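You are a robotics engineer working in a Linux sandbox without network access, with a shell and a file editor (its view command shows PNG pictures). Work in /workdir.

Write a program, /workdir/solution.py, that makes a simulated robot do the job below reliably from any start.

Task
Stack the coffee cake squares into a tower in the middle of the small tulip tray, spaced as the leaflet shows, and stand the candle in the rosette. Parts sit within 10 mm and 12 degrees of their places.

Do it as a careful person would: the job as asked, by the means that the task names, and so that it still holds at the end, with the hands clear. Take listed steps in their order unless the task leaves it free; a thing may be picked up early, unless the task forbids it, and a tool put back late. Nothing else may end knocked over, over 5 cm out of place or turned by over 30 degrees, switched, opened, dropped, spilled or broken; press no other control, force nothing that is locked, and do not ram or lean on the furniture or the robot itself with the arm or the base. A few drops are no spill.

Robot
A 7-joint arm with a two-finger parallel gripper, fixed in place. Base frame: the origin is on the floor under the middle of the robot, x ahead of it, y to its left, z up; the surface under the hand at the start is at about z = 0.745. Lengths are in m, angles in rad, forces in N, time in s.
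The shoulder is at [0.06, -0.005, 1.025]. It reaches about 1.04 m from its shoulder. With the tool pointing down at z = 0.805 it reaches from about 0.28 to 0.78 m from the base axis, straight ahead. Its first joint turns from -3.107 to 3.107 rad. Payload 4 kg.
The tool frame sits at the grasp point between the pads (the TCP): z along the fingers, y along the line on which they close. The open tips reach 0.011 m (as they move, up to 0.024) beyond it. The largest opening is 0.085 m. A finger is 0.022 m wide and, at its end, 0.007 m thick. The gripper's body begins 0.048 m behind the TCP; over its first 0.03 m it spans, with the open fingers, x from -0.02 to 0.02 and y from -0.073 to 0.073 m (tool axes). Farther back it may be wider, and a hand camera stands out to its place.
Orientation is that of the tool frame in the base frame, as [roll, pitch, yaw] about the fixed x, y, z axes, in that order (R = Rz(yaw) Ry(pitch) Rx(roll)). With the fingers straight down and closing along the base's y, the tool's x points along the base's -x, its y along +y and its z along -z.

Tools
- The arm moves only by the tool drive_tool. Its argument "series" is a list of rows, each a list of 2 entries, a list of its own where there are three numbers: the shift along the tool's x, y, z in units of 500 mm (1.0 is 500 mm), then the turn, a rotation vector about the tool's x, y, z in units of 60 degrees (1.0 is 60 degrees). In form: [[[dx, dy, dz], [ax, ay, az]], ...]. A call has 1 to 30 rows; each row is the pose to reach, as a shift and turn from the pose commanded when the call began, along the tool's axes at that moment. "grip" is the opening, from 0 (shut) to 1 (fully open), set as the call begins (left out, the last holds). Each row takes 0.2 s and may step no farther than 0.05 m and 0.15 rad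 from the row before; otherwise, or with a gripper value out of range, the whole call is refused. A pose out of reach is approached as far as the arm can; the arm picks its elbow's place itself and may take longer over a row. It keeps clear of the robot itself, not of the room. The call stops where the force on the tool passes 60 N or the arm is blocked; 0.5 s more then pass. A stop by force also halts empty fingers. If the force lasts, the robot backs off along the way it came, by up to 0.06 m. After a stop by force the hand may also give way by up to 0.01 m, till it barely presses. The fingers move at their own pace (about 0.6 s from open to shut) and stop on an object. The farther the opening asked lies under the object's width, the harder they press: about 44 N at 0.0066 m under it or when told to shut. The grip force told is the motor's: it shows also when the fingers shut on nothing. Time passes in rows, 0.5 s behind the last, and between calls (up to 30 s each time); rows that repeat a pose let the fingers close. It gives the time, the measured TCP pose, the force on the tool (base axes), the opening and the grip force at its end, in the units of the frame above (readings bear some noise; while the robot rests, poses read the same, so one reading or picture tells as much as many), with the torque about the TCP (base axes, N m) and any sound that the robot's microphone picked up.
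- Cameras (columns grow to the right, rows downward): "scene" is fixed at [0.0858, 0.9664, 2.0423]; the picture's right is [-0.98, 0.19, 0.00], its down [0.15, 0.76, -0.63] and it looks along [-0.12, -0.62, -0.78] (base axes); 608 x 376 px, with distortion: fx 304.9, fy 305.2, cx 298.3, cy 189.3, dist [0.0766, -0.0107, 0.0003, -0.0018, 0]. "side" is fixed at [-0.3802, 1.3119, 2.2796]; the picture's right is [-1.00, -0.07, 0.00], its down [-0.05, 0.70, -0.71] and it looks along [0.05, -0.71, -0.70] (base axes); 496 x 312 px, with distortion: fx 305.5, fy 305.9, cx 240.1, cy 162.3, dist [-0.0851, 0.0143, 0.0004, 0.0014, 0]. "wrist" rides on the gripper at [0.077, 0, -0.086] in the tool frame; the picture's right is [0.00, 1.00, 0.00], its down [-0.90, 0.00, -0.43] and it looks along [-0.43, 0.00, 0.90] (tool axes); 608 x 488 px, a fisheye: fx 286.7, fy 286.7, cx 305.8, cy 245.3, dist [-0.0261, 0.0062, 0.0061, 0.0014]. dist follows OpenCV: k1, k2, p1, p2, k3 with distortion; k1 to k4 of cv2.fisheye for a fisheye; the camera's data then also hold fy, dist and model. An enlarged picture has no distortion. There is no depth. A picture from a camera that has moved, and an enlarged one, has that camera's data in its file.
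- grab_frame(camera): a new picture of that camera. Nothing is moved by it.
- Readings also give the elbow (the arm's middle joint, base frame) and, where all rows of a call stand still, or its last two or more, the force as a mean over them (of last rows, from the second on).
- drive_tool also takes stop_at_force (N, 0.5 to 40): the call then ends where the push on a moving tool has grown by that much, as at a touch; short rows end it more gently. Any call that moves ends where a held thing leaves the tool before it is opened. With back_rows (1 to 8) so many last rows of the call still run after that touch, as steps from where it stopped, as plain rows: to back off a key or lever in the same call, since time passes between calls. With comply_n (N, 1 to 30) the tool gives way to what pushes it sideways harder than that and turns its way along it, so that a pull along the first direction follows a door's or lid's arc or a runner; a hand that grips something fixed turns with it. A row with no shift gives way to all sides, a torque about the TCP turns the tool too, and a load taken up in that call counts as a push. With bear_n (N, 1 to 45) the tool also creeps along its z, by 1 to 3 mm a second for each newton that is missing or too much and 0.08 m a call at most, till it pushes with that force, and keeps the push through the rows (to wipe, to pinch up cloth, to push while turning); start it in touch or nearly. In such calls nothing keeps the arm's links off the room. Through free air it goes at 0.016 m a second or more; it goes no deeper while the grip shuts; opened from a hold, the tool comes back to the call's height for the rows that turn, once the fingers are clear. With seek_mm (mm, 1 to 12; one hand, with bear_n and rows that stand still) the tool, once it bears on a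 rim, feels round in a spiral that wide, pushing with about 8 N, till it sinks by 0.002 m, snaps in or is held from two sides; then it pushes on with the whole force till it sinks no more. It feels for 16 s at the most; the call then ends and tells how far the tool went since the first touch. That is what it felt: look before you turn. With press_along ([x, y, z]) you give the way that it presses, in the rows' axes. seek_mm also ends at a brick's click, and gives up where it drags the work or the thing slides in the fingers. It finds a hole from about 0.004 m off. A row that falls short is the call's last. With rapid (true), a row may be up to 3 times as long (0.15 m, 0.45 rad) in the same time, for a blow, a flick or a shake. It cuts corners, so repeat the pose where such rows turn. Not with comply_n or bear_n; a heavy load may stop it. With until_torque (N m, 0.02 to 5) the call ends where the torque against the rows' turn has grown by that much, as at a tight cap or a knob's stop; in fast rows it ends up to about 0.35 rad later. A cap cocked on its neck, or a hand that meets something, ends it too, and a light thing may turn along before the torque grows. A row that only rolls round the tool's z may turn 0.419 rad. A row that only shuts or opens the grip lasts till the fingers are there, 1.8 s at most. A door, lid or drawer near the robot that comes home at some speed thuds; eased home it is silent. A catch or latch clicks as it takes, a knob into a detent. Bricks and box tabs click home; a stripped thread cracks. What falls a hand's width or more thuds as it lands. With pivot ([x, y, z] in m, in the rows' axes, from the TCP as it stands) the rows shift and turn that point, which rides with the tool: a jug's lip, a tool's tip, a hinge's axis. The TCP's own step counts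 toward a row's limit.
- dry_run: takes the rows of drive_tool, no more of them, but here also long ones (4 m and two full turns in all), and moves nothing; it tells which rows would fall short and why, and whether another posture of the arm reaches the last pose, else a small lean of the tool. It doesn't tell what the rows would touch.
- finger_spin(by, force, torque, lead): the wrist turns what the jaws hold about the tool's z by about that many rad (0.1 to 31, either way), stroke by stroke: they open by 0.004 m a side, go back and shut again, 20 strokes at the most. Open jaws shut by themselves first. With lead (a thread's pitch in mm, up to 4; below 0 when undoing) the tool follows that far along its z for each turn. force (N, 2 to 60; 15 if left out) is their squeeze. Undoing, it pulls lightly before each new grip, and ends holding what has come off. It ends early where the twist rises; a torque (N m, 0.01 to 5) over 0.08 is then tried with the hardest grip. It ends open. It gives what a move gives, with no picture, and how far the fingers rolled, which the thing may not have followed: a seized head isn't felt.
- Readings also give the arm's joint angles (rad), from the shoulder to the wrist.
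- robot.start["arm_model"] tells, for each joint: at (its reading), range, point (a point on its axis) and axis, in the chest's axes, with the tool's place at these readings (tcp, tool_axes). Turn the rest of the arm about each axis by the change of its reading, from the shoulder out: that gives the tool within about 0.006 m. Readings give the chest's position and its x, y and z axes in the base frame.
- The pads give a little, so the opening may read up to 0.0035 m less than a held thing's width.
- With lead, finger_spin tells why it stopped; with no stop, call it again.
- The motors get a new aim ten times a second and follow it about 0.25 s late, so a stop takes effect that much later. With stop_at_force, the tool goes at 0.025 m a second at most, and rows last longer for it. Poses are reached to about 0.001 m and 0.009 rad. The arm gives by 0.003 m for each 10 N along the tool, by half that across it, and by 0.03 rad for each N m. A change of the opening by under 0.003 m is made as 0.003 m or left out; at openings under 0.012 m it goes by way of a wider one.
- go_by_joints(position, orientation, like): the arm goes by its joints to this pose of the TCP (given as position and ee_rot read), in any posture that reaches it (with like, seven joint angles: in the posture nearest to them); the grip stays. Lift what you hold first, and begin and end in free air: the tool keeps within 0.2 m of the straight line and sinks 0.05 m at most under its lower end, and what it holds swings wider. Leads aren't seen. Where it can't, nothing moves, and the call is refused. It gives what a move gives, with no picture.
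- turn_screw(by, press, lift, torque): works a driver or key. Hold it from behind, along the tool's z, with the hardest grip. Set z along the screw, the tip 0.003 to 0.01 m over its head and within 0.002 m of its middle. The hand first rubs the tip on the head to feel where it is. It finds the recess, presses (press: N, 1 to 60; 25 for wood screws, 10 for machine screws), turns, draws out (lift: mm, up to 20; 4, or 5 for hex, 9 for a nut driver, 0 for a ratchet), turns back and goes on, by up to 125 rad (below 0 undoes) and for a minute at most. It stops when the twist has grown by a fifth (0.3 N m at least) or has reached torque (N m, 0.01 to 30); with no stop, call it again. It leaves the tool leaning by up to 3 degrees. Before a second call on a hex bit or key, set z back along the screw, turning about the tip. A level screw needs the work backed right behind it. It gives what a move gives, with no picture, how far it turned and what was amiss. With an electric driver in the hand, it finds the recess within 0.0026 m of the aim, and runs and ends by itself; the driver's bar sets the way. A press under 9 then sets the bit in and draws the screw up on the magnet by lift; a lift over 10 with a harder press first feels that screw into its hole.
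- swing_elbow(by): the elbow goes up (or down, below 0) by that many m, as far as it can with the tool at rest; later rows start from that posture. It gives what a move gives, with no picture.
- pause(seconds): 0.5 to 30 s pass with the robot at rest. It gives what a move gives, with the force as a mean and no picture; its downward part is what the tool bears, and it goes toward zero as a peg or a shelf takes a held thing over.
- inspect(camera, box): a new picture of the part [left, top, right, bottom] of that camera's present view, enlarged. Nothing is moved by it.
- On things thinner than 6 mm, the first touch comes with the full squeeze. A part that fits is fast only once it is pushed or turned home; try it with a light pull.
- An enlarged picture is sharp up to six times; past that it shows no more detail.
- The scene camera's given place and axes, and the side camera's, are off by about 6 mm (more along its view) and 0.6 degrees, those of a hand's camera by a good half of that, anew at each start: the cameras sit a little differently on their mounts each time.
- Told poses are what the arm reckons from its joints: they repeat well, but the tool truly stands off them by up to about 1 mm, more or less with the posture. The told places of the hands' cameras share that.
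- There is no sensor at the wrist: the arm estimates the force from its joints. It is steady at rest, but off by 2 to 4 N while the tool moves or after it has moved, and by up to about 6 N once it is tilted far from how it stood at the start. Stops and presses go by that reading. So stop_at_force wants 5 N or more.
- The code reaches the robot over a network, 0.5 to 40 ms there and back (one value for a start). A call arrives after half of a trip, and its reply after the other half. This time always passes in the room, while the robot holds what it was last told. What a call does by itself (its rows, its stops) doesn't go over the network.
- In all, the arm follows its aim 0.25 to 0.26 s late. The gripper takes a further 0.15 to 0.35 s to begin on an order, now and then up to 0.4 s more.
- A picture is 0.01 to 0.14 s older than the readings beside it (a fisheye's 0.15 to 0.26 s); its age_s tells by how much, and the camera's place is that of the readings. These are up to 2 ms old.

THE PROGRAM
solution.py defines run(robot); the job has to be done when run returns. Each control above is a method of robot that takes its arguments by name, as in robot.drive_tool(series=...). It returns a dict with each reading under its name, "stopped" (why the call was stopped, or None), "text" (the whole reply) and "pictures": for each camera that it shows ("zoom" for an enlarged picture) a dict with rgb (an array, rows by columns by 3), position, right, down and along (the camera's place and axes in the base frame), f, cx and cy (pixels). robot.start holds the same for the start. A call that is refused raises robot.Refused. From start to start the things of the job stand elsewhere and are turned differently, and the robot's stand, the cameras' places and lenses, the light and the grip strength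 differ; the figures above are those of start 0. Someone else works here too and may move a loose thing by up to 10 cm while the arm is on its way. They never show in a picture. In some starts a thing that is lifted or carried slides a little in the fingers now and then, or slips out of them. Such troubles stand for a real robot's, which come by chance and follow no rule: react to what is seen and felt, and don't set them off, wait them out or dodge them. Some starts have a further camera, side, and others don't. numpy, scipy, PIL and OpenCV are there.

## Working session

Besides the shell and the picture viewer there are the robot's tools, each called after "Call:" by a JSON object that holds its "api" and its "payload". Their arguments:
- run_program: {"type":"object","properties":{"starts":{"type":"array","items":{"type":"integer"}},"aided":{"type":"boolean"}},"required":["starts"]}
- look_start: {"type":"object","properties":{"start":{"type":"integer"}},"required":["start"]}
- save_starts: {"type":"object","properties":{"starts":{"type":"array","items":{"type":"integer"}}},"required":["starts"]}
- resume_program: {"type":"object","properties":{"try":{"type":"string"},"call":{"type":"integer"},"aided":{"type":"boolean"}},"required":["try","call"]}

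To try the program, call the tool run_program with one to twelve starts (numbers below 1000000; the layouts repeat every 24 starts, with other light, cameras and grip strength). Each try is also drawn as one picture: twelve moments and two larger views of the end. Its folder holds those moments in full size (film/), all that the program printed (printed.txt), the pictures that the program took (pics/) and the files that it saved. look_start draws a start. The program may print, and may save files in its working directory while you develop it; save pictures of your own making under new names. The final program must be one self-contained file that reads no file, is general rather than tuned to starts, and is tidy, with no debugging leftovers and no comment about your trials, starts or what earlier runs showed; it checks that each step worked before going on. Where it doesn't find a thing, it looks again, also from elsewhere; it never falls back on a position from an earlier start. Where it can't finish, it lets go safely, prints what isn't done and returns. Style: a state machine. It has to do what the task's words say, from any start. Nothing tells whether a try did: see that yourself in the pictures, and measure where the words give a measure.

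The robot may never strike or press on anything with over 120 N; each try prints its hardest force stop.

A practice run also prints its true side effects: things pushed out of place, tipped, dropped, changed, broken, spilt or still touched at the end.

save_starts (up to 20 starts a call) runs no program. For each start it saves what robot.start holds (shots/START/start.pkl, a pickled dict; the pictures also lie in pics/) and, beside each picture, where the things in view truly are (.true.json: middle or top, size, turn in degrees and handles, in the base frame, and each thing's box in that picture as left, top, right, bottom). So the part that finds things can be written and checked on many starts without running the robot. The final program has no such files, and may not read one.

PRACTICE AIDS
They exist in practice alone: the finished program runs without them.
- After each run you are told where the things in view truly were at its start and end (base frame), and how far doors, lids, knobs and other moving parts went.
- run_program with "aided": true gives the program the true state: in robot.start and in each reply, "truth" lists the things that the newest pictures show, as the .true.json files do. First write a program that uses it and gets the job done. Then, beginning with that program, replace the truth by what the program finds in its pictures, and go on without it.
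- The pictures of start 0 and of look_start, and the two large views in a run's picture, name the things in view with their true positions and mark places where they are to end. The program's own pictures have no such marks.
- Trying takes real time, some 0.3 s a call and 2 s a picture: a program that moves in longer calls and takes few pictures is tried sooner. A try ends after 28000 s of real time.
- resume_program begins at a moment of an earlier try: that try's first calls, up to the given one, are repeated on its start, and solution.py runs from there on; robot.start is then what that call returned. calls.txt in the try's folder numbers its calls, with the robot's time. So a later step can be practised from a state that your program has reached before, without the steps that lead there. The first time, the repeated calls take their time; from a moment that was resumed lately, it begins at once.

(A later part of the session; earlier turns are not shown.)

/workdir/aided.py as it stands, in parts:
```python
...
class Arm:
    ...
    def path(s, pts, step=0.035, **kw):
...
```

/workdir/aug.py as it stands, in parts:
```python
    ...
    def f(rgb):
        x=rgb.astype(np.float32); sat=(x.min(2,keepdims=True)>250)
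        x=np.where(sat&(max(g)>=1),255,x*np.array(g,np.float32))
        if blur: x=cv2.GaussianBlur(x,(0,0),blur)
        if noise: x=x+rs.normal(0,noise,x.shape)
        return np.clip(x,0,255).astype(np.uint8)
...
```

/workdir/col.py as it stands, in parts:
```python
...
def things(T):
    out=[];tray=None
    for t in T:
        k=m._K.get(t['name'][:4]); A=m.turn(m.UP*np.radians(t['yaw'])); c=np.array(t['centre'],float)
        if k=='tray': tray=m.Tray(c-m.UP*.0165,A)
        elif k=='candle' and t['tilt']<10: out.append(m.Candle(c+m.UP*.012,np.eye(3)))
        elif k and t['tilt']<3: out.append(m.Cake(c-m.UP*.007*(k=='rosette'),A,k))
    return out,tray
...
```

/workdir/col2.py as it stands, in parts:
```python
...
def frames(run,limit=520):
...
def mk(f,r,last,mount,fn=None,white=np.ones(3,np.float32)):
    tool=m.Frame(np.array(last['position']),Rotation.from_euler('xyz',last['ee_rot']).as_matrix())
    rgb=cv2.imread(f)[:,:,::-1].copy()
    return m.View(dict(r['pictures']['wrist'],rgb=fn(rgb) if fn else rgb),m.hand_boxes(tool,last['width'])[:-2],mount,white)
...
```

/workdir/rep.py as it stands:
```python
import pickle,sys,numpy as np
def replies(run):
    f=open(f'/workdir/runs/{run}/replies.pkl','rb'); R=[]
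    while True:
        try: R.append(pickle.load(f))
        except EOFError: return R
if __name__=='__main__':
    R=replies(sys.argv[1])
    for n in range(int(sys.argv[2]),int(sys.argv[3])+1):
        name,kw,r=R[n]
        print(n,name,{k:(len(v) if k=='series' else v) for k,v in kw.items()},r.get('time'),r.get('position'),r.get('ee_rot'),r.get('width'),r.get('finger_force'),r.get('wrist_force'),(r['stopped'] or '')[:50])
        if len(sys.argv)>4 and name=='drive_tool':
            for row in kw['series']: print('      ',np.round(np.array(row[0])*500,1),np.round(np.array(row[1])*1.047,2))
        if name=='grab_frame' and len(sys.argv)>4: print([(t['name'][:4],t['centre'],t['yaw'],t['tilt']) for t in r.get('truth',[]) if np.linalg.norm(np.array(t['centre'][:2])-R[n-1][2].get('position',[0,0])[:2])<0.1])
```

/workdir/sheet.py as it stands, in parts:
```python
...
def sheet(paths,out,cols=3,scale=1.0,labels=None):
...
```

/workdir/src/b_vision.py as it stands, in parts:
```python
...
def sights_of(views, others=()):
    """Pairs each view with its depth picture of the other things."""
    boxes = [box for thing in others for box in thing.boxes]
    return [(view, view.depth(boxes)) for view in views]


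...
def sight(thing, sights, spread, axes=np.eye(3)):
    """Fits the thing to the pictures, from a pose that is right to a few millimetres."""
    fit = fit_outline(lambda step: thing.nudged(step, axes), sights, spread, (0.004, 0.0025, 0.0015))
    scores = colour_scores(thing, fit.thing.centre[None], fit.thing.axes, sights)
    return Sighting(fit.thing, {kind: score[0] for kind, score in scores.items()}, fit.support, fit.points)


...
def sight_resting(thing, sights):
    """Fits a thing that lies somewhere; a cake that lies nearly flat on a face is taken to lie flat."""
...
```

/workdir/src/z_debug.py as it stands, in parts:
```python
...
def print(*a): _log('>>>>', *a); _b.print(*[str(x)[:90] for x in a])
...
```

```bash
cd /workdir; grep -v "^      [a-z]\{5\} \[" runs/032_start1011/out.txt | grep -v "fingers\|release\|carry\|] grip\|] lower\|tray c0" | cut -c1-150 | awk 'NR<=400' | grep -n "search\|missing\|>>>>\|evidence\|MOVE\|white\b" | cut -c1-140 | head -130
```

```text
3:   tray tray [576  35 745] y3 t0 err [-0.5 -0.9  0.3] y0 (true tilt 0) mount [ 0.2 -0.6 -8.3 -5.6  1.6  0.8] white [ 99.1 101.1  99.7]
4:[13 29s] search [ 640.  -234.9  745. ]
5:   missing {'chocolate': 1, 'white': 2, 'coffee': 3, 'rosette': 1}
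6:[23 46s] search [640.  305.1 745. ]
7:   missing {'coffee': 1}
8:[34 67s] search [640.   35.1 745. ]
10:   missing {'coffee': 1}
11:[42 83s] search [420.   35.1 745. ]
13:   missing {'coffee': 1}
14:[52 100s] search [ 420.  -234.9  745. ]
15:   missing {'coffee': 1}
16:[62 117s] search [420.  305.1 745. ]
17:   missing {}
18:MOVE 0 0 ('choco [ 652 -191  770] y2 t0 err [-0.1  0.1 -2.7] y0 (true tilt 0)', 'grasp', [0.04, 0.0, 0.0], 0.062, 'drop', [0.06, -0.0, 0.
27:MOVE 1 1 ('choco [ 652 -273  771] y3 t0 err [ 0.3 -0.4 -2. ] y1 (true tilt 0)', 'grasp', [0.05, -0.0, 0.0], 0.062, 'drop', [0.06, 0.0, -0
37:MOVE 2 2 ('choco [ 573 -273  771] y6 t0 err [ 0.9 -0.1 -1.8] y-0 (true tilt 0)', 'grasp', [0.1, 0.0, 0.0], 0.062, 'drop', [0.06, -0.0, 0.
47:MOVE 3 3 ('choco [573 348 771] y-2 t0 err [ 0.7  0.4 -2.3] y-0 (true tilt 0)', 'grasp', [-0.04, -0.0, 0.0], 0.062, 'drop', [0.06, 0.0, 0.
56:MOVE 4 4 ('choco [ 732 -190  770] y5 t0 err [ 0.5  0.7 -2.8] y0 (true tilt 0)', 'grasp', [-1.48, 0.0, 0.0], 0.062, 'drop', [0.06, 0.0, 0.
66:MOVE 5 5 ('white [649 262 771] y-3 t0 err [-0.  -0.7 -2. ] y0 (true tilt 0)', 'grasp', [-0.05, 0.0, 0.0], 0.062, 'drop', [0.06, 0.0, -0.0
68:     last evidence c0.43 s0.41 n56
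69:>>>> approach: the white square is not where it was expected
70:[214 304s] search [649.  262.3 771. ]
71:   missing {}
72:MOVE 5 5 ('white [ 493 -274  771] y-3 t0 err [ 0.6 -0.6 -2. ] y1 (true tilt 0)', 'grasp', [-0.06, 0.0, -0.0], 0.062, 'drop', [0.06, 0.0, 
74:     seen white [ 493 -273  772] y-3 t0 err [ 0.8 -0.4 -1.1] y1 (true tilt 0) c0.93 s0.99 n56
75:     seen white [ 493 -273  772] y-4 t1 err [ 1.1 -0.2 -0.6] y0 (true tilt 0) c0.95 s0.99 n56
76:     seen white [ 493 -273  772] y-4 t1 err [ 1.  -0.2 -0.9] y0 (true tilt 0) c0.96 s0.98 n56
78:     held white [580 -31 827] y3 t0 err [ 1.   0.4 -0.3] y0 (true tilt 1) in hand [ 0.1  0.8 20.2] c0.87 s0.97 n46 0.0453 1.5
79:     held white [580 -30 774] y3 t0 err [ 1.1 -0.  -0.5] y-0 (true tilt 1) in hand [ 0.1  0.2 20.2] c0.73 s0.99 n45 0.0453 1.7
81:     seen white [581 -30 767] y4 t1 err [ 1.7 -0.3  0.2] y1 (true tilt 0) c0.65 s1.00 n56 misfit 0.24
82:MOVE 6 6 ('white [ 492 -191  771] y7 t0 err [ 0.   0.1 -1.8] y-0 (true tilt 0)', 'grasp', [0.12, -0.0, 0.0], 0.062, 'drop', [0.06, -0.0, 
84:     seen white [ 493 -191  772] y7 t0 err [ 0.7 -0.3 -1. ] y-0 (true tilt 0) c0.92 s0.92 n56
85:     seen white [ 493 -191  772] y7 t1 err [ 0.7 -0.3 -0.8] y0 (true tilt 0) c0.95 s0.97 n56
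86:     seen white [ 493 -191  772] y7 t1 err [ 0.7 -0.1 -0.7] y-0 (true tilt 0) c0.93 s0.98 n56
87:     held white [572 102 828] y3 t1 err [ 0.4 -0.3 -1.1] y0 (true tilt 1) in hand [ 0.6  0.6 20.2] c0.88 s1.00 n45 0.0449 1.5
88:     held white [572 102 775] y3 t0 err [ 0.3 -0.2 -0.3] y0 (true tilt 1) in hand [ 0.7  0.3 20. ] c0.84 s0.99 n45 0.0449 1.7
91:     seen white [573 101 768] y3 t0 err [ 1.1 -0.1  1.1] y0 (true tilt 0) c0.72 s0.88 n56 misfit 0.16
92:MOVE 7 7 ('white [488 269 772] y-3 t0 err [-1.1 -0.3 -0.9] y1 (true tilt 0)', 'grasp', [-0.06, 0.0, 0.0], 0.062, 'drop', [1.63, 0.0, -0.0
94:     seen white [489 269 772] y-3 t0 err [ 0.2  0.3 -0.8] y1 (true tilt 0) c0.91 s0.96 n56
95:     seen white [489 269 773] y-4 t0 err [ 0.2  0.5 -0.2] y0 (true tilt 0) c0.94 s0.92 n56
96:     seen white [489 270 773] y-4 t0 err [ 0.4  0.7 -0.5] y0 (true tilt 0) c0.94 s0.88 n56
98:     held white [643  39 827] y3 t2 err [-0.4  1.2 -0.9] y0 (true tilt 0) in hand [-0.4  0.2 20.1] c0.87 s0.91 n46 0.0453 1.3
99:     held white [641  40 775] y3 t2 err [-0.8  0.9  0.3] y0 (true tilt 1) in hand [-0.4  0.  19.3] c0.89 s0.88 n46 0.0453 1.7
101:     seen white [642  39 768] y4 t0 err [-0.1  1.4  0.6] y0 (true tilt 0) c0.79 s0.96 n56 misfit 0.20
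102:MOVE 8 8 ('white [710 278 771] y-5 t0 err [-0.1  0.1 -2. ] y0 (true tilt 0)', 'grasp', [1.49, 0.0, 0.2], 0.062, 'drop', [-1.51, 0.0, 0.2
104:     seen white [710 278 772] y-5 t0 err [-0.2  0.4 -1.1] y-0 (true tilt 0) c0.87 s0.96 n56
105:     seen white [710 279 772] y-5 t1 err [-0.2  0.9 -0.5] y-0 (true tilt 0) c0.90 s0.99 n56
106:     seen white [710 279 773] y-5 t0 err [-0.3  0.7  0.1] y0 (true tilt 0) c0.91 s1.00 n56
107:     held white [510  30 827] y3 t0 err [-0.7 -0.8 -0.5] y0 (true tilt 0) in hand [ 1.3  0.2 20.3] c0.65 s0.95 n45 0.0444 2.0
108:     held white [510  33 775] y3 t0 err [-0.7 -0.4  0.2] y-0 (true tilt 0) in hand [ 1.3 -0.2 19.9] c0.52 s0.90 n44 0.0444 2.0
110:     seen white [511  31 768] y5 t0 err [-0.3 -0.9  0.5] y1 (true tilt 0) c0.83 s0.93 n56 misfit 0.18
111:[334 458s] search [576.1  35.8 744.8]
113:   missing {}
114:MOVE 9 9 ('coffe [ 573 -191  771] y6 t0 err [ 0.8  0.5 -1.8] y1 (true tilt 0)', 'grasp', [0.1, -0.0, 0.0], 0.062, 'drop', [0.06, 0.0, 0.
124:MOVE 10 10 ('coffe [568 266 771] y-8 t0 err [-1.  -0.3 -1.8] y1 (true tilt 0)', 'grasp', [-0.14, 0.0, 0.0], 0.062, 'drop', [0.06, 0.0, -
133:MOVE 11 11 ('coffe [491 351 771] y-1 t0 err [-1.1  0.2 -1.8] y1 (true tilt 0)', 'grasp', [-0.02, -0.0, -0.0], 0.062, 'drop', [1.63, 0.0,
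142:MOVE 12 12 ('coffe [732 342 771] y-5 t0 err [ 0.3  1.2 -1.8] y1 (true tilt 0)', 'grasp', [-0.09, -0.0, 0.3], 0.062, 'drop', [1.63, -0.0,
152:[454 611s] search [575.3  35.  744.8]
154:   missing {}
155:MOVE 13 13 ('roset [652 345 770] y-8 t0 err [-0.1  0.3 -2.9] y-0 (true tilt 0)', 'grasp', [-0.15, 0.0, 0.1], 0.062, 'drop', [0.06, -0.0,
164:[489 661s] search [575.6  34.9 744.8]
166:   missing {}
167:MOVE 8 None ('roset [575  35 837] y4 t0 err [ 0.4 -0.2 -2.3] y-0 (true tilt 0)', 'grasp', [0.07, 0.0, -0.0], 0.062, 'drop', [0.79, -0.0,
176:MOVE 8 None ('coffe [539  64 801] y4 t0 err [-0.5 -0.2 -1.6] y1 (true tilt 0)', 'grasp', [1.64, 0.0, 0.0], 0.062, 'drop', [-0.79, 0.0, 0
185:MOVE 8 None ('coffe [544   1 802] y4 t0 err [-0.5 -1.1 -1.1] y0 (true tilt 0)', 'grasp', [0.07, 0.0, 0.0], 0.062, 'drop', [-0.79, 0.0, -
194:MOVE 8 8 ('white [502  31 766] y4 t6 err [-8.4 -1.5 -1.4] y-0 (true tilt 0)', 'grasp', [1.64, 0.1, 0.0], 0.062, 'drop', [0.06, 0.0, 0.0]
196:     seen white [509  33 767] y1 t5 err [-0.7  0.8  0. ] y-3 (true tilt 0) c0.79 s0.80 n56 misfit 0.45
197:MOVE 10 10 ('coffe [ 493 -275  773] y45 t0 err [ 1.6 -1.4  0.1] y-0 (true tilt 0)', 'grasp', [-0.79, -0.01, -0.0], 0.062, 'drop', [0.06,
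207:MOVE 12 12 ('coffe [ 652 -274  773] y45 t0 err [ 1.2 -0.7 -0.4] y-0 (true tilt 0)', 'grasp', [-0.79, 0.0, 0.0], 0.062, 'drop', [0.06, -0
216:[641 858s] search [575.5  35.  744.8]
218:   missing {}
219:MOVE 8 None ('coffe [545   0 802] y3 t0 err [-0.4 -0.2 -0.6] y1 (true tilt 0)', 'grasp', [0.05, 0.0, 0.0], 0.062, 'drop', [-0.79, 0.0, -
228:MOVE 8 None ('coffe [540  67 802] y4 t0 err [-0.8  0.1 -1. ] y-0 (true tilt 0)', 'grasp', [0.07, -0.0, 0.0], 0.062, 'drop', [-0.79, -0.0
238:MOVE 8 8 ('white [502  30 765] y3 t6 err [-8.4 -0.8 -1.9] y-1 (true tilt 0)', 'grasp', [1.63, 0.11, -0.0], 0.062, 'drop', [0.06, -0.0, 0
240:     seen white [509  32 767] y1 t5 err [-0.5  0.8 -0.1] y-3 (true tilt 0) c0.82 s0.79 n56 misfit 0.48
241:MOVE 10 10 ('coffe [ 493 -274  773] y45 t0 err [ 1.6 -1.4  0.3] y-0 (true tilt 0)', 'grasp', [-0.79, -0.01, 0.0], 0.062, 'drop', [0.06, 
250:MOVE 12 12 ('coffe [ 653 -274  773] y-45 t0 err [ 1.2  0.2 -0.3] y0 (true tilt 0)', 'grasp', [-0.78, 0.0, 0.0], 0.062, 'drop', [0.06, -0
259:[763 1018s] search [575.4  35.  744.8]
261:   missing {}
262:MOVE 13 13 ('roset [493 351 772] y-44 t1 err [-0.   0.5 -0.6] y1 (true tilt 0)', 'grasp', [0.8, 0.0, 0.0], 0.062, 'drop', [0.06, -0.0, 0
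271:[799 1070s] search [575.4  35.1 744.8]
273:   missing {}
274:MOVE 14 14 ('candl [ 733 -273  810] y9 t1 err [ 1.  -0.  -0.1] y9 (true tilt 0)', 'grasp', [2.09, -0.0, -0.3], 0.034, 'drop', [-0.15, 0.
285:[835 1125s] search [575.6  35.2 744.8]
287:   missing {}
289:>>>> Done: the tower stands and the candle is in the rosette.
```

```bash
cd /workdir && grep -B14 -A3 ">>>> grip" runs/032_start1041/out.txt | cut -c1-170; grep -B8 -A14 ">>>> appr" runs/032_start1041/out.txt runs/032_start1026/out.txt -h | cut -c1-150
```

```text
      white [531 143 764] y0 t0 err [ 0.2  0.6 -2.7] y1 (true tilt 0)
      choco [596 143 765] y-1 t0 err [ 0.1  1.  -1.8] y1 (true tilt 0)
      choco [661 206 765] y-1 t0 err [ 0.2  1.5 -2.3] y0 (true tilt 0)
   missing {}
MOVE 14 14 ('candl [ 736 -165  811] y-4 t1', 'grasp', [-2.62, 0.0, -0.2], 0.034, 'drop', [0.08, -0.01, -0.18], np.float64(0.18))
[444 582s] approach
     seen candl [ 735 -166  810] y-4 t1 err [-0.1 -0.3  0.2] y-4 (true tilt 0) c0.91 s0.88 n54
     seen candl [ 735 -166  810] y-4 t1 err [0.5 0.1 0.1] y-4 (true tilt 0) c0.91 s0.94 n54
     seen candl [ 734 -166  811] y-4 t1 err [-0.4 -0.   0.6] y-4 (true tilt 0) c0.91 s0.83 n54
[453 600s] grip
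     fingers True 0.01 4.0
     fingers True 0.01 3.9
     fingers True 0.01 4.1
     last evidence c0.91 s0.83 n54
>>>> grip: the grip on the candle is not sound
[467 619s] search [ 734.5 -166.1  810.6]
      candl [ 737 -165  807] y-4 t1
   missing {}
MOVE 14 14 ('candl [ 737 -165  807] y-4 t1', 'grasp', [2.09, -0.0, -0.2], 0.034, 'drop', [0.07, -0.01, -0.19], np.float64(0.18))
[479 638s] approach
     seen candl [ 736 -166  807] y-4 t1 err [ 1.4 -0.9 -3.1] y-4 (true tilt 1) c0.91 s0.84 n54
     seen candl [ 736 -166  807] y-4 t1 err [ 1.4 -1.  -2.7] y-4 (true tilt 1) c0.91 s0.91 n54
     seen candl [ 736 -166  809] y-4 t1 err [ 0.9 -1.1 -1.1] y-4 (true tilt 1) c0.91 s0.82 n54
[487 646s] grip
     fingers True 0.01 4.4
     fingers True 0.01 4.3
     fingers True 0.01 4.3
     last evidence c0.91 s0.82 n54
>>>> grip: the grip on the candle is not sound
[501 666s] search [ 736.1 -166.1  808.9]
      candl [ 737 -165  809] y-4 t1
   missing {}
[300 389s] release
     fingers True 0.052 0.1
[305 394s] check
     tray c0.00 s1.00 n121 [0.2 0.1 1.1]
     seen coffe [565 176 804] y-1 t1 err [1.  0.1 0.6] y1 (true tilt 0) c0.87 s1.00 n56 misfit 0.05
MOVE 10 10 ('coffe [575 365 772] y-6 t0 err [ 0.5  0.8 -1.1] y0 (true tilt 0)', 'grasp', [-0.1, 0.0, 0.0], 0.062, 'drop', [-0.02, -0.0, 0.0], np.float
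[306 394s] approach
     last evidence c0.05 s0.41 n56
>>>> approach: the coffee square is not where it was expected
[310 399s] search [575.5 364.8 771.9]
      coffe [565 175 803] y-1 t0 err [ 1.  -0.9  0.1] y1 (true tilt 0)
      coffe [494 447 772] y1 t0 err [-0.8  0.9 -1. ] y-0 (true tilt 0)
      coffe [735 448 772] y-3 t0 err [ 0.5  2.4 -1.1] y0 (true tilt 0)
      roset [655 448 772] y-5 t0 err [ 0.1  2.  -1.2] y1 (true tilt 0)
      choco [534 207 766] y-1 t0 err [ 1.3 -1.2 -1. ] y-0 (true tilt 0)
      white [598 208 766] y-2 t0 err [ 1.  -0.4 -1.1] y0 (true tilt 0)
      choco [662 206 766] y-1 t0 err [ 1.4  0.5 -0.7] y-0 (true tilt 0)
      coffe [500 364 772] y-6 t0 err [-0.3  0.4 -1.1] y0 (true tilt 0)
   missing {}
MOVE 10 10 ('coffe [494 447 772] y1 t0 err [-0.8  0.9 -1. ] y-0 (true tilt 0)', 'grasp', [1.58, -0.0, 0.0], 0.062, 'drop', [-0.02, -0.0, -0.0], np.flo
[320 417s] approach
     seen coffe [495 447 773] y1 t0 err [-0.2  1.2  0. ] y0 (true tilt 0) c0.55 s0.96 n56
     seen coffe [495 447 773] y1 t0 err [-0.2  1.5  0.3] y0 (true tilt 0) c0.78 s0.96 n56
--
     fingers True 0.0521 0.0
[193 253s] check
     tray c0.00 s0.99 n89 [0.2 0.3 0.8]
     seen white [580 -26 768] y1 t0 err [0.9 0.4 1. ] y1 (true tilt 0) c0.78 s0.99 n56 misfit 0.24
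MOVE 6 6 ('white [654 265 771] y-1 t0 err [-0.3  0.6 -1.8] y0 (true tilt 0)', 'grasp', [-0.01, 0.0, 0.0], 0.062, 'drop', [0.01, -0.0, 0.0], np.float64
[194 253s] approach
     seen white [654 264 773] y-0 t0 err [ 0.5  0.4 -0.4] y1 (true tilt 0) c0.92 s0.98 n56
     last evidence c0.47 s0.37 n56
>>>> approach: the white square is not where it was expected
[200 260s] search [654.5 264.4 772.6]
      white [492 265 773] y-1 t0 err [-1.6 -0.2 -0.4] y1 (true tilt 0)
      coffe [493 347 773] y1 t0 err [-1.5  0.3  0. ] y1 (true tilt 0)
      coffe [734 348 772] y-3 t0 err [ 0.1  2.6 -1. ] y1 (true tilt 0)
      roset [653 347 771] y-6 t0 err [-0.5  1.5 -1.7] y1 (true tilt 0)
      coffe [573 265 772] y-5 t0 err [-1.4 -0.1 -1.1] y2 (true tilt 0)
      choco [643 104 765] y0 t0 err [ 1.3 -0.6 -1.7] y0 (true tilt 0)
      choco [514 103 766] y1 t0 err [ 0.5 -1.1 -1.2] y1 (true tilt 0)
      white [741 290 772] y1 t0 err [ 0.6  1.9 -1.3] y0 (true tilt 0)
   missing {}
MOVE 6 6 ('white [ 494 -184  773] y7 t0 err [-1.3 -0.3 -0.5] y0 (true tilt 0)', 'grasp', [0.12, 0.0, 0.0], 0.062, 'drop', [0.01, -0.0, -0.0], np.float
[211 280s] approach
     seen white [ 496 -183  773] y7 t1 err [ 0.9  0.8 -0.1] y0 (true tilt 0) c0.92 s0.95 n56
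     seen white [ 496 -183  773] y7 t1 err [0.9 0.8 0.1] y-0 (true tilt 0) c0.95 s0.96 n56
```

```bash
cd /workdir && python rep.py 032_start1041 453 467 | cut -c1-170; grep -A22 "^\[501" runs/032_start1041/out.txt | cut -c1-170; python rep.py 032_start1041 520 537 | cut -c1-170; grep -h -A3 "seen candl" runs/0{23,26,27,32}*/out.txt | grep -A1 "grip$" | grep fingers | sort | uniq -c
```

```text
453 grab_frame {'camera': 'wrist'} None None None None None None 
454 drive_tool {'series': 1, 'grip': 0.13176470588235292} 601.6 [0.733, -0.1674, 0.8216] [3.141, 0.202, -2.616] 0.0108 0.1 [0.1, 1.3, -0.3] 
455 drive_tool {'series': 1, 'grip': 0.09411764705882353} 602.8 [0.733, -0.1674, 0.8216] [3.141, 0.202, -2.616] 0.01 3.7 [0.1, 1.5, -0.2] 
456 pause {'seconds': 0.5} 603.8 [0.733, -0.1675, 0.8217] [3.141, 0.202, -2.616] 0.01 4.3 [0.0, 1.4, 0.0] 
457 pause {'seconds': 0.5} 604.8 [0.733, -0.1675, 0.8217] [3.141, 0.202, -2.616] 0.01 3.8 [0.0, 1.5, 0.0] 
458 pause {'seconds': 0.5} 605.8 [0.733, -0.1675, 0.8217] [3.141, 0.202, -2.616] 0.01 3.8 [-0.2, 1.4, 0.0] 
459 drive_tool {'series': 1, 'grip': 0.09411764705882353} 606.5 [0.733, -0.1675, 0.8217] [3.141, 0.202, -2.616] 0.01 4.4 [-0.2, 1.5, 0.1] 
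460 pause {'seconds': 0.5} 607.6 [0.733, -0.1675, 0.8217] [3.141, 0.202, -2.616] 0.01 4.5 [-0.2, 1.5, 0.1] 
461 pause {'seconds': 0.5} 608.6 [0.733, -0.1675, 0.8217] [3.141, 0.202, -2.616] 0.01 3.7 [-0.1, 1.5, 0.0] 
462 pause {'seconds': 0.5} 609.6 [0.733, -0.1675, 0.8217] [3.141, 0.202, -2.616] 0.01 3.6 [-0.1, 1.4, 0.1] 
463 drive_tool {'series': 1, 'grip': 0.05647058823529412} 615.1 [0.733, -0.1675, 0.8217] [3.141, 0.202, -2.616] 0.01 4.1 [-0.2, 1.5, 0.2] 
464 pause {'seconds': 0.5} 616.1 [0.733, -0.1675, 0.8217] [3.141, 0.202, -2.616] 0.01 4.0 [-0.1, 1.5, -0.1] 
465 pause {'seconds': 0.5} 617.1 [0.733, -0.1675, 0.8217] [3.141, 0.202, -2.616] 0.01 4.4 [-0.1, 1.5, 0.0] 
466 pause {'seconds': 0.5} 618.1 [0.733, -0.1675, 0.8217] [3.141, 0.202, -2.616] 0.01 3.8 [-0.2, 1.5, 0.0] 
467 drive_tool {'series': 1, 'grip': 0.4} 619.3 [0.733, -0.1675, 0.8217] [3.141, 0.202, -2.616] 0.0344 0.1 [0.1, 1.4, -0.3] 
[501 666s] search [ 736.1 -166.1  808.9]
      candl [ 737 -165  809] y-4 t1
   missing {}
MOVE 14 14 ('candl [ 737 -165  809] y-4 t1', 'grasp', [-2.09, -0.0, -0.42], 0.034, 'drop', [-0.97, -0.01, -0.43], np.float64(0.24))
[510 681s] approach
     seen candl [ 736 -165  808] y-4 t0 err [ 1.4  1.3 -2.2] y-4 (true tilt 0) c0.91 s0.93 n54
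     seen candl [ 736 -165  808] y-4 t0 err [ 1.4  1.4 -1.7] y-4 (true tilt 0) c0.91 s0.93 n54
     seen candl [ 736 -165  809] y-4 t1 err [ 0.7  0.9 -0.6] y-4 (true tilt 0) c0.91 s0.89 n54
[517 689s] grip
     fingers True 0.01 1.8
     fingers True 0.01 1.7
     fingers True 0.01 20.1
[532 705s] carry
[534 710s] lower
     held candl [597 142 978] y-30 t1 err [-0.1 -0.6  0. ] y-4 (true tilt 1) in hand [ 1.2  0.6 10.3] c0.55 s0.91 n32 0.01 20.6
     tray c0.00 s0.99 n100 [ 1.  -1.4  1.6]
     seen roset [597 141 838] y-1 t0 err [ 1.4 -1.  -0.7] y0 (true tilt 0) c0.92 s0.97 n60
     held candl [598 141 930] y-30 t0 err [ 0.1 -0.   0.7] y-5 (true tilt 1) in hand [ 1.2  0.2 10.1] c0.56 s0.94 n32 0.01 20.6
     tray c0.00 s0.95 n91 [ 0.9 -2.   1. ]
     seen roset [597 141 838] y-1 t1 err [ 1.4 -1.  -0.6] y0 (true tilt 0) c0.89 s0.95 n59
[539 715s] release
     fingers True 0.024 0.1
[544 721s] check
520 pause {'seconds': 0.5} 692.7 [0.7345, -0.169, 0.8198] [3.126, 0.424, -2.102] 0.01 2.0 [0.7, 1.4, 0.0] 
521 pause {'seconds': 0.5} 693.7 [0.7345, -0.1689, 0.8198] [3.126, 0.424, -2.102] 0.01 1.9 [0.6, 1.6, -0.1] 
522 pause {'seconds': 0.5} 694.8 [0.7345, -0.169, 0.8198] [3.126, 0.424, -2.102] 0.01 1.4 [0.6, 1.5, -0.1] 
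523 drive_tool {'series': 1, 'grip': 0.09411764705882353} 695.5 [0.7345, -0.1689, 0.8198] [3.126, 0.424, -2.102] 0.01 1.9 [0.7, 1.5, -0.1] 
524 pause {'seconds': 0.5} 696.5 [0.7345, -0.169, 0.8198] [3.126, 0.424, -2.102] 0.01 1.7 [0.6, 1.7, -0.1] 
525 pause {'seconds': 0.5} 697.5 [0.7345, -0.169, 0.8198] [3.126, 0.424, -2.102] 0.01 1.5 [0.7, 1.6, -0.1] 
526 pause {'seconds': 0.5} 698.5 [0.7345, -0.169, 0.8198] [3.126, 0.424, -2.102] 0.01 1.8 [0.6, 1.6, -0.1] 
527 drive_tool {'series': 1, 'grip': 0.05647058823529412} 699.6 [0.7345, -0.169, 0.8198] [3.126, 0.424, -2.102] 0.01 20.7 [0.6, 1.7, -0.1] 
528 pause {'seconds': 0.5} 700.6 [0.7345, -0.1689, 0.8198] [3.126, 0.424, -2.102] 0.01 20.3 [0.6, 1.5, -0.2] 
529 pause {'seconds': 0.5} 701.6 [0.7345, -0.1689, 0.8198] [3.126, 0.424, -2.102] 0.01 20.3 [0.7, 1.6, -0.2] 
530 pause {'seconds': 0.5} 702.7 [0.7344, -0.1689, 0.8198] [3.126, 0.424, -2.102] 0.01 19.7 [0.5, 1.6, -0.2] 
531 drive_tool {'series': 5} 704.2 [0.7345, -0.1691, 0.8897] [3.126, 0.424, -2.102] 0.01 20.2 [0.6, 1.4, -0.1] 
532 drive_tool {'series': 2} 705.1 [0.7357, -0.1693, 0.8897] [3.126, 0.424, -2.102] 0.01 20.4 [0.4, 1.6, -0.5] 
533 drive_tool {'series': 15} 708.6 [0.5983, 0.1394, 0.9871] [3.122, 0.431, -0.976] 0.01 20.4 [-0.1, 0.9, 0.8] 
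534 drive_tool {'series': 2} 709.5 [0.5994, 0.1393, 0.9879] [3.122, 0.431, -0.976] 0.01 20.6 [0.0, 1.6, 0.7] 
535 grab_frame {'camera': 'wrist'} None None None None None None 
536 drive_tool {'series': 4, 'stop_at_force': 7.0} 712.5 [0.6005, 0.1394, 0.9392] [3.133, 0.441, -0.979] 0.01 20.2 [0.4, 1.1, 0.5] 
537 drive_tool {'series': 2, 'stop_at_force': 7.0} 713.4 [0.6002, 0.1384, 0.9394] [3.133, 0.442, -0.971] 0.01 20.6 [0.9, 1.5, 0.1] 
      1      fingers True 0.0099 17.9
      1      fingers True 0.0099 18.0
      2      fingers True 0.0099 18.2
      1      fingers True 0.0099 19.3
      1      fingers True 0.0099 19.5
      1      fingers True 0.0099 21.0
      1      fingers True 0.0099 21.2
      1      fingers True 0.0099 21.3
      1      fingers True 0.01 1.8
      1      fingers True 0.01 18.6
      1      fingers True 0.01 19.2
      1      fingers True 0.01 19.4
      1      fingers True 0.01 19.7
      1      fingers True 0.01 2.3
      1      fingers True 0.01 21.2
      1      fingers True 0.01 3.2
      1      fingers True 0.01 4.0
      1      fingers True 0.01 4.4
      2      fingers True 0.0101 19.2
      1      fingers True 0.0101 19.5
      1      fingers True 0.0101 23.5
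      1      fingers True 0.0101 23.9
```

```bash
cd /workdir && cat > dbg2.py <<'E'
from aug import *
run='032_start1011'; w=np.array([.991,1.011,.997],np.float32)
for n0 in (334,454,489,641,763):
    F=[f for f in frames(run,900) if f[0]>n0][:4]
    V=[mk(f,r,l,mt,None,w) for n,f,r,l,mt in F]
    T=list({(t['name'],round(t['centre'][0],2),round(t['centre'][1],2)):t for fr in F for t in fr[2]['truth'] if 'yaw' in t}.values()); th,tray=things(T)
    for t in th:
        if t.kind=='white':
            S=m.sights_of(V,[o for o in th if o is not t])
            out=[]
            for s in (m.sight(t,S,m.AT_REST),m.sight(t,S,m.ANY_TILT),m.sight_resting(t,S)):
                out.append('c%.2f s%.2f n%d %s t%.0f'%(s.colour,s.support,s.points,((s.thing.centre-t.centre)*1e3).round(),np.degrees(s.thing.tilt)))
            print(n0,(t.centre*1e3).round(),*out,sep=' | ')
    if n0==489:
        from sheet import sheet
        sheet([v.rgb[...,::-1].astype(np.uint8) for v in V],'v/a.png',2,1.3)
E
python dbg2.py
```

```text
334 | [579. -30. 767.] | c0.68 s0.84 n210 [ 0. -1. -1.] t0 | c0.68 s0.84 n210 [ 0. -1. -1.] t1 | c0.69 s0.85 n210 [ 0. -1. -1.] t0
334 | [511.  32. 767.] | c0.65 s0.84 n214 [-1. -1. -1.] t0 | c0.65 s0.84 n213 [-1. -1. -1.] t0 | c0.65 s0.84 n214 [-1. -1. -1.] t0
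334 | [572. 101. 767.] | c0.73 s0.91 n211 [-1.  0. -1.] t0 | c0.72 s0.91 n211 [-1.  0. -2.] t1 | c0.73 s0.91 n211 [-1.  0. -2.] t0
334 | [642.  38. 767.] | c0.73 s0.90 n213 [ 0.  0. -2.] t0 | c0.73 s0.90 n213 [ 0.  0. -2.] t1 | c0.73 s0.90 n213 [ 0.  0. -2.] t0
454 | [579. -30. 767.] | c0.83 s0.93 n81 [ 0. -1. -1.] t0 | c0.83 s0.93 n81 [ 0. -1. -1.] t2 | c0.83 s0.93 n81 [ 0. -1. -1.] t0
454 | [511.  32. 767.] | c0.79 s0.69 n70 [-0. -1. -1.] t0 | c0.79 s0.70 n70 [-0. -1. -1.] t1 | c0.79 s0.69 n70 [-0. -1. -1.] t0
454 | [572. 101. 767.] | c0.83 s0.92 n88 [-1.  0. -1.] t0 | c0.86 s0.92 n88 [-1.  0. -1.] t1 | c0.86 s0.92 n87 [-1.  0. -1.] t0
454 | [642.  38. 767.] | c0.82 s0.94 n83 [ 1.  0. -1.] t0 | c0.82 s0.94 n81 [ 0.  0. -1.] t1 | c0.82 s0.93 n83 [ 1.  0. -1.] t0
489 | [579. -30. 767.] | c0.84 s0.93 n81 [ 0. -1. -1.] t0 | c0.84 s0.93 n81 [ 0. -1. -1.] t2 | c0.84 s0.93 n81 [ 0. -1. -1.] t0
489 | [511.  32. 767.] | c0.79 s0.69 n72 [-1. -1. -1.] t0 | c0.79 s0.70 n70 [-1. -1. -2.] t2 | c0.77 s0.75 n87 [-9. -1. -2.] t5
489 | [572. 101. 767.] | c0.81 s0.96 n83 [-1.  1. -1.] t0 | c0.85 s0.96 n83 [-1.  0. -1.] t1 | c0.85 s0.96 n81 [-1.  1. -2.] t0
489 | [642.  38. 767.] | c0.82 s0.93 n83 [ 1. -0. -1.] t0 | c0.82 s0.93 n83 [ 1. -0. -1.] t1 | c0.82 s0.93 n84 [ 1.  0. -1.] t0
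641 | [579. -30. 767.] | c0.82 s0.91 n80 [ 0. -1. -1.] t0 | c0.83 s0.92 n80 [ 0. -1. -1.] t1 | c0.83 s0.92 n79 [ 0. -1. -1.] t0
641 | [510.  32. 767.] | c0.76 s0.74 n84 [-0. -1. -1.] t0 | c0.74 s0.74 n84 [-0. -1. -2.] t1 | c0.74 s0.74 n84 [-0. -1. -2.] t0
641 | [572. 101. 767.] | c0.84 s0.89 n82 [-1.  0. -1.] t0 | c0.84 s0.91 n80 [-1.  0. -1.] t1 | c0.84 s0.90 n82 [-1.  1. -1.] t0
641 | [642.  38. 767.] | c0.82 s0.95 n83 [ 0.  0. -1.] t0 | c0.82 s0.95 n82 [ 0.  0. -1.] t1 | c0.82 s0.95 n83 [ 1.  0. -1.] t0
763 | [580. -31. 767.] | c0.83 s0.89 n84 [-1. -0. -1.] t0 | c0.84 s0.90 n84 [-1. -0. -1.] t2 | c0.84 s0.88 n83 [-1. -0. -1.] t0
763 | [510.  31. 767.] | c0.78 s0.73 n79 [ 0. -1. -1.] t0 | c0.78 s0.73 n79 [ 0. -1. -1.] t1 | c0.78 s0.73 n79 [ 0. -1. -1.] t0
763 | [572. 101. 767.] | c0.81 s0.88 n76 [-1.  1. -0.] t0 | c0.81 s0.90 n77 [-1.  0. -0.] t1 | c0.82 s0.88 n76 [-1.  1. -1.] t0
763 | [642.  38. 767.] | c0.84 s0.92 n81 [ 1. -0. -1.] t0 | c0.84 s0.92 n80 [ 0. -0. -1.] t1 | c0.83 s0.92 n81 [ 1. -0. -1.] t0
```

View /workdir/v/a.png

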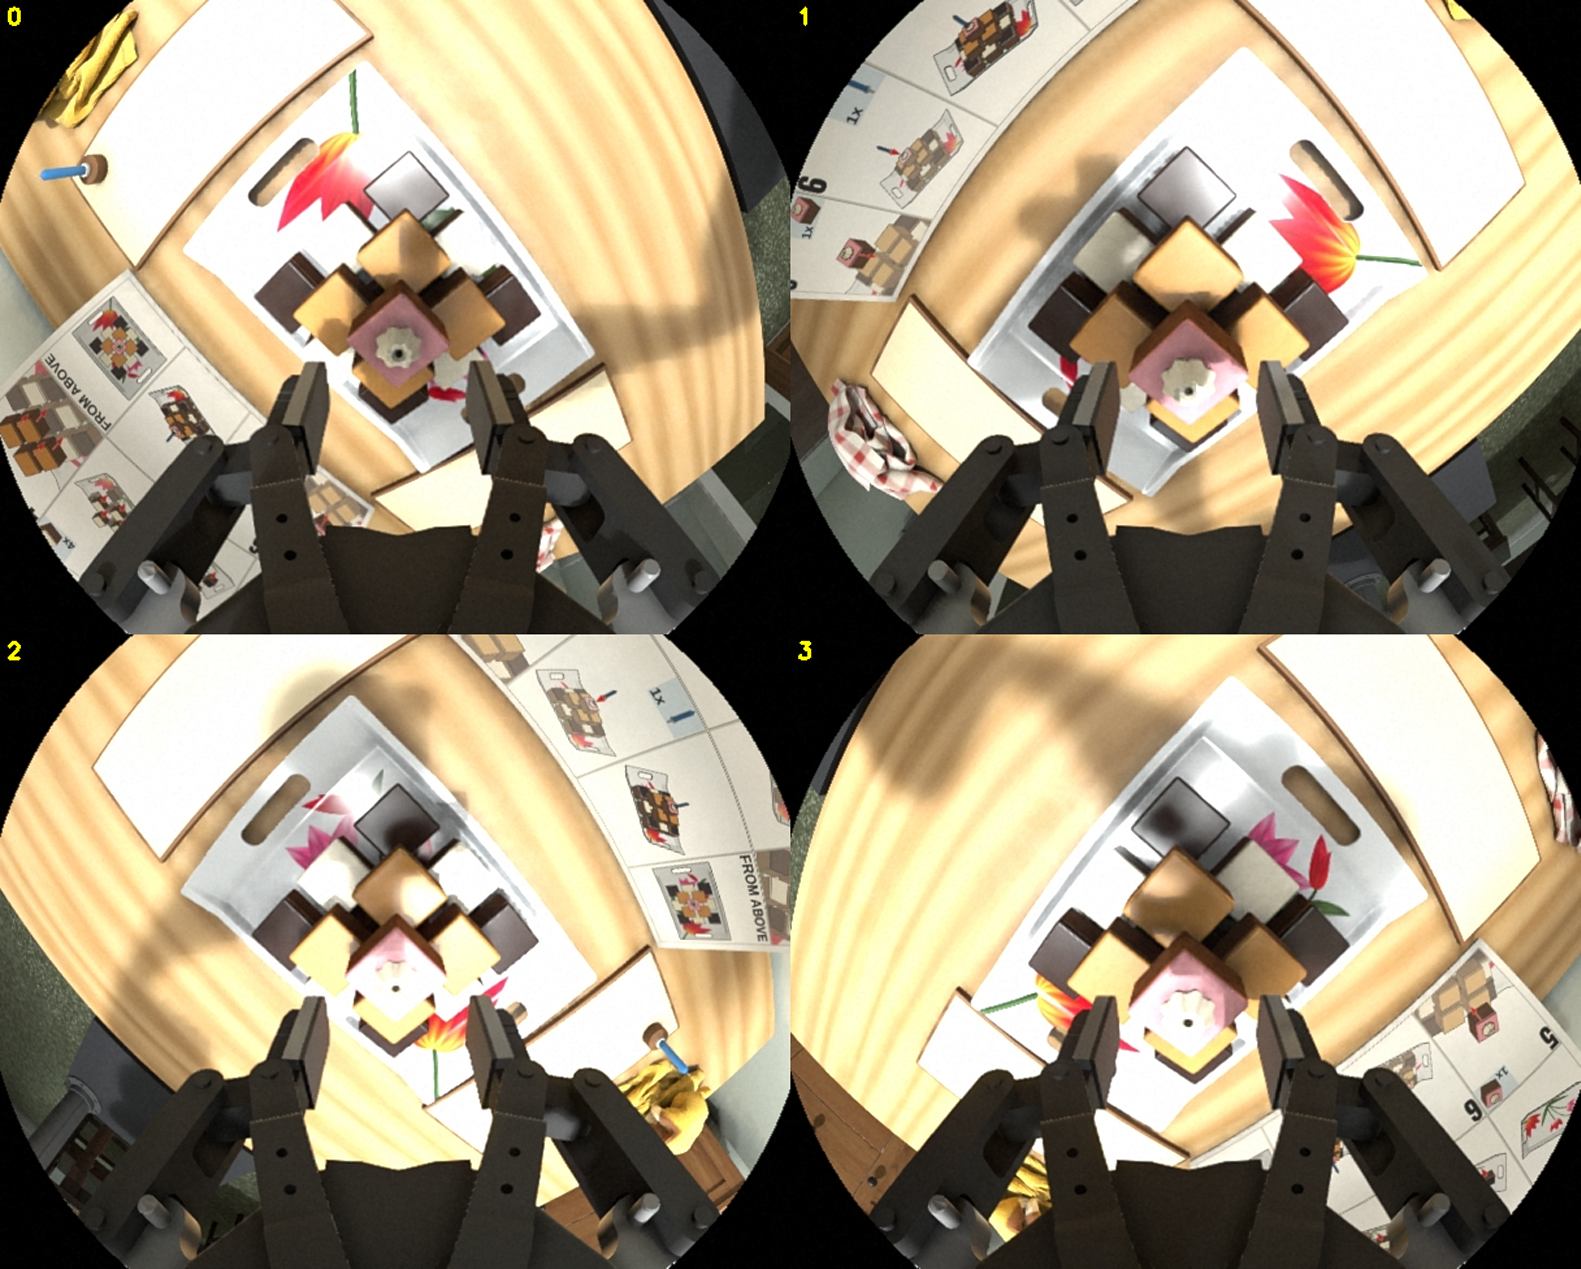

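```bash
cd /workdir && python - <<'E'
import glob,os,pickle
from rep import replies
for d in sorted(glob.glob('runs/*')):
    run=d[5:]
    if not os.path.exists(d+'/replies.pkl'): continue
    R=replies(run); s=[]; prev=None;t=0
    for n,(name,kw,r) in enumerate(R):
        if 'grip' in kw and kw['grip']*85<13: s.append('%.1f->%.1f: %.1f %.0fN %.1fs'%(prev*1e3,kw['grip']*85,r['width']*1e3,r['finger_force'],r['time']-t))
        if 'width' in r: prev=r['width']; t=r['time']
    if s: print(run,' | '.join(s[:6]))
E
grep -h "grip\": 0.0\|'grip': 0.0\|grip=0.0" runs/01[01]*/calls.txt | head; grep -n "0.008\|0.007" aided.py | head
```

```text
018_start0 34.5->8.0: 9.9 27N 1.4s | 33.6->8.0: 9.9 26N 1.6s
019_start10 33.6->8.0: 9.9 18N 1.3s
019_start12 33.7->8.0: 10.0 4N 5.7s | 34.3->8.0: 10.0 5N 1.3s | 34.3->8.0: 10.0 5N 1.3s | 34.3->8.0: 10.0 5N 5.6s | 34.3->8.0: 10.0 5N 1.3s | 34.3->8.0: 10.0 1N 5.7s
019_start15 34.3->8.0: 10.0 17N 1.4s
019_start4 33.5->8.0: 10.1 21N 1.4s
023_start1 33.6->11.2: 11.6 0N 1.2s | 11.6->8.0: 10.1 19N 1.2s | 33.6->11.2: 10.8 0N 1.2s | 10.8->8.0: 10.1 20N 1.3s | 34.4->11.2: 11.2 0N 1.3s | 11.2->8.0: 10.1 19N 1.2s
023_start12 34.3->11.2: 11.2 0N 1.3s | 11.2->8.0: 10.0 2N 1.4s | 10.0->4.8: 10.0 20N 1.5s
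023_start2 34.3->11.2: 11.2 0N 1.2s | 11.2->8.0: 9.9 18N 1.4s
023_start3 33.7->11.2: 11.6 0N 1.1s | 11.6->8.0: 10.0 19N 1.3s
023_start5 34.4->11.2: 11.5 0N 1.3s | 11.5->8.0: 9.9 18N 1.2s
023_start6 34.5->11.2: 11.6 0N 1.2s | 11.6->8.0: 9.9 20N 1.2s
026_start11 34.3->11.2: 11.2 0N 1.3s | 11.2->8.0: 9.9 18N 1.3s
026_start14 34.0->11.2: 10.7 0N 1.2s | 10.7->8.0: 10.0 22N 1.5s
026_start7 34.0->11.2: 10.7 0N 1.4s | 10.7->8.0: 10.0 18N 1.2s
026_start8 34.5->11.2: 11.5 0N 1.3s | 11.5->8.0: 9.9 17N 1.2s
026_start9 34.4->11.2: 11.1 0N 1.2s | 11.1->8.0: 10.0 3N 1.3s | 10.0->4.8: 10.0 20N 1.4s
027_start13 33.6->11.2: 11.5 0N 1.2s | 11.5->8.0: 10.1 24N 1.3s
027_start16 34.1->11.2: 11.2 0N 1.2s | 11.2->8.0: 9.9 21N 1.3s
027_start17 34.4->11.2: 11.1 0N 1.1s | 11.1->8.0: 10.0 20N 1.5s
027_start18 34.0->11.2: 11.2 0N 1.3s | 11.2->8.0: 9.9 19N 1.3s
027_start19 34.5->11.2: 11.5 0N 1.2s | 11.5->8.0: 10.0 19N 1.5s
032_start1011 34.0->11.2: 11.3 0N 1.3s | 11.3->8.0: 9.9 18N 1.2s
032_start1026 34.4->11.2: 11.6 0N 1.2s | 11.6->8.0: 10.1 24N 1.2s
032_start1041 34.0->11.2: 10.8 0N 1.2s | 10.8->8.0: 10.0 4N 1.2s | 10.0->8.0: 10.0 4N 0.7s | 10.0->4.8: 10.0 4N 5.5s | 34.4->11.2: 11.6 0N 1.4s | 11.6->8.0: 10.0 4N 1.5s
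032_start20 34.5->11.2: 11.3 0N 1.1s | 11.3->8.0: 9.9 22N 1.4s
126:    r=a.grip(0.008); print('grip',r['width'],r['finger_force'],r['wrist_force'])
```

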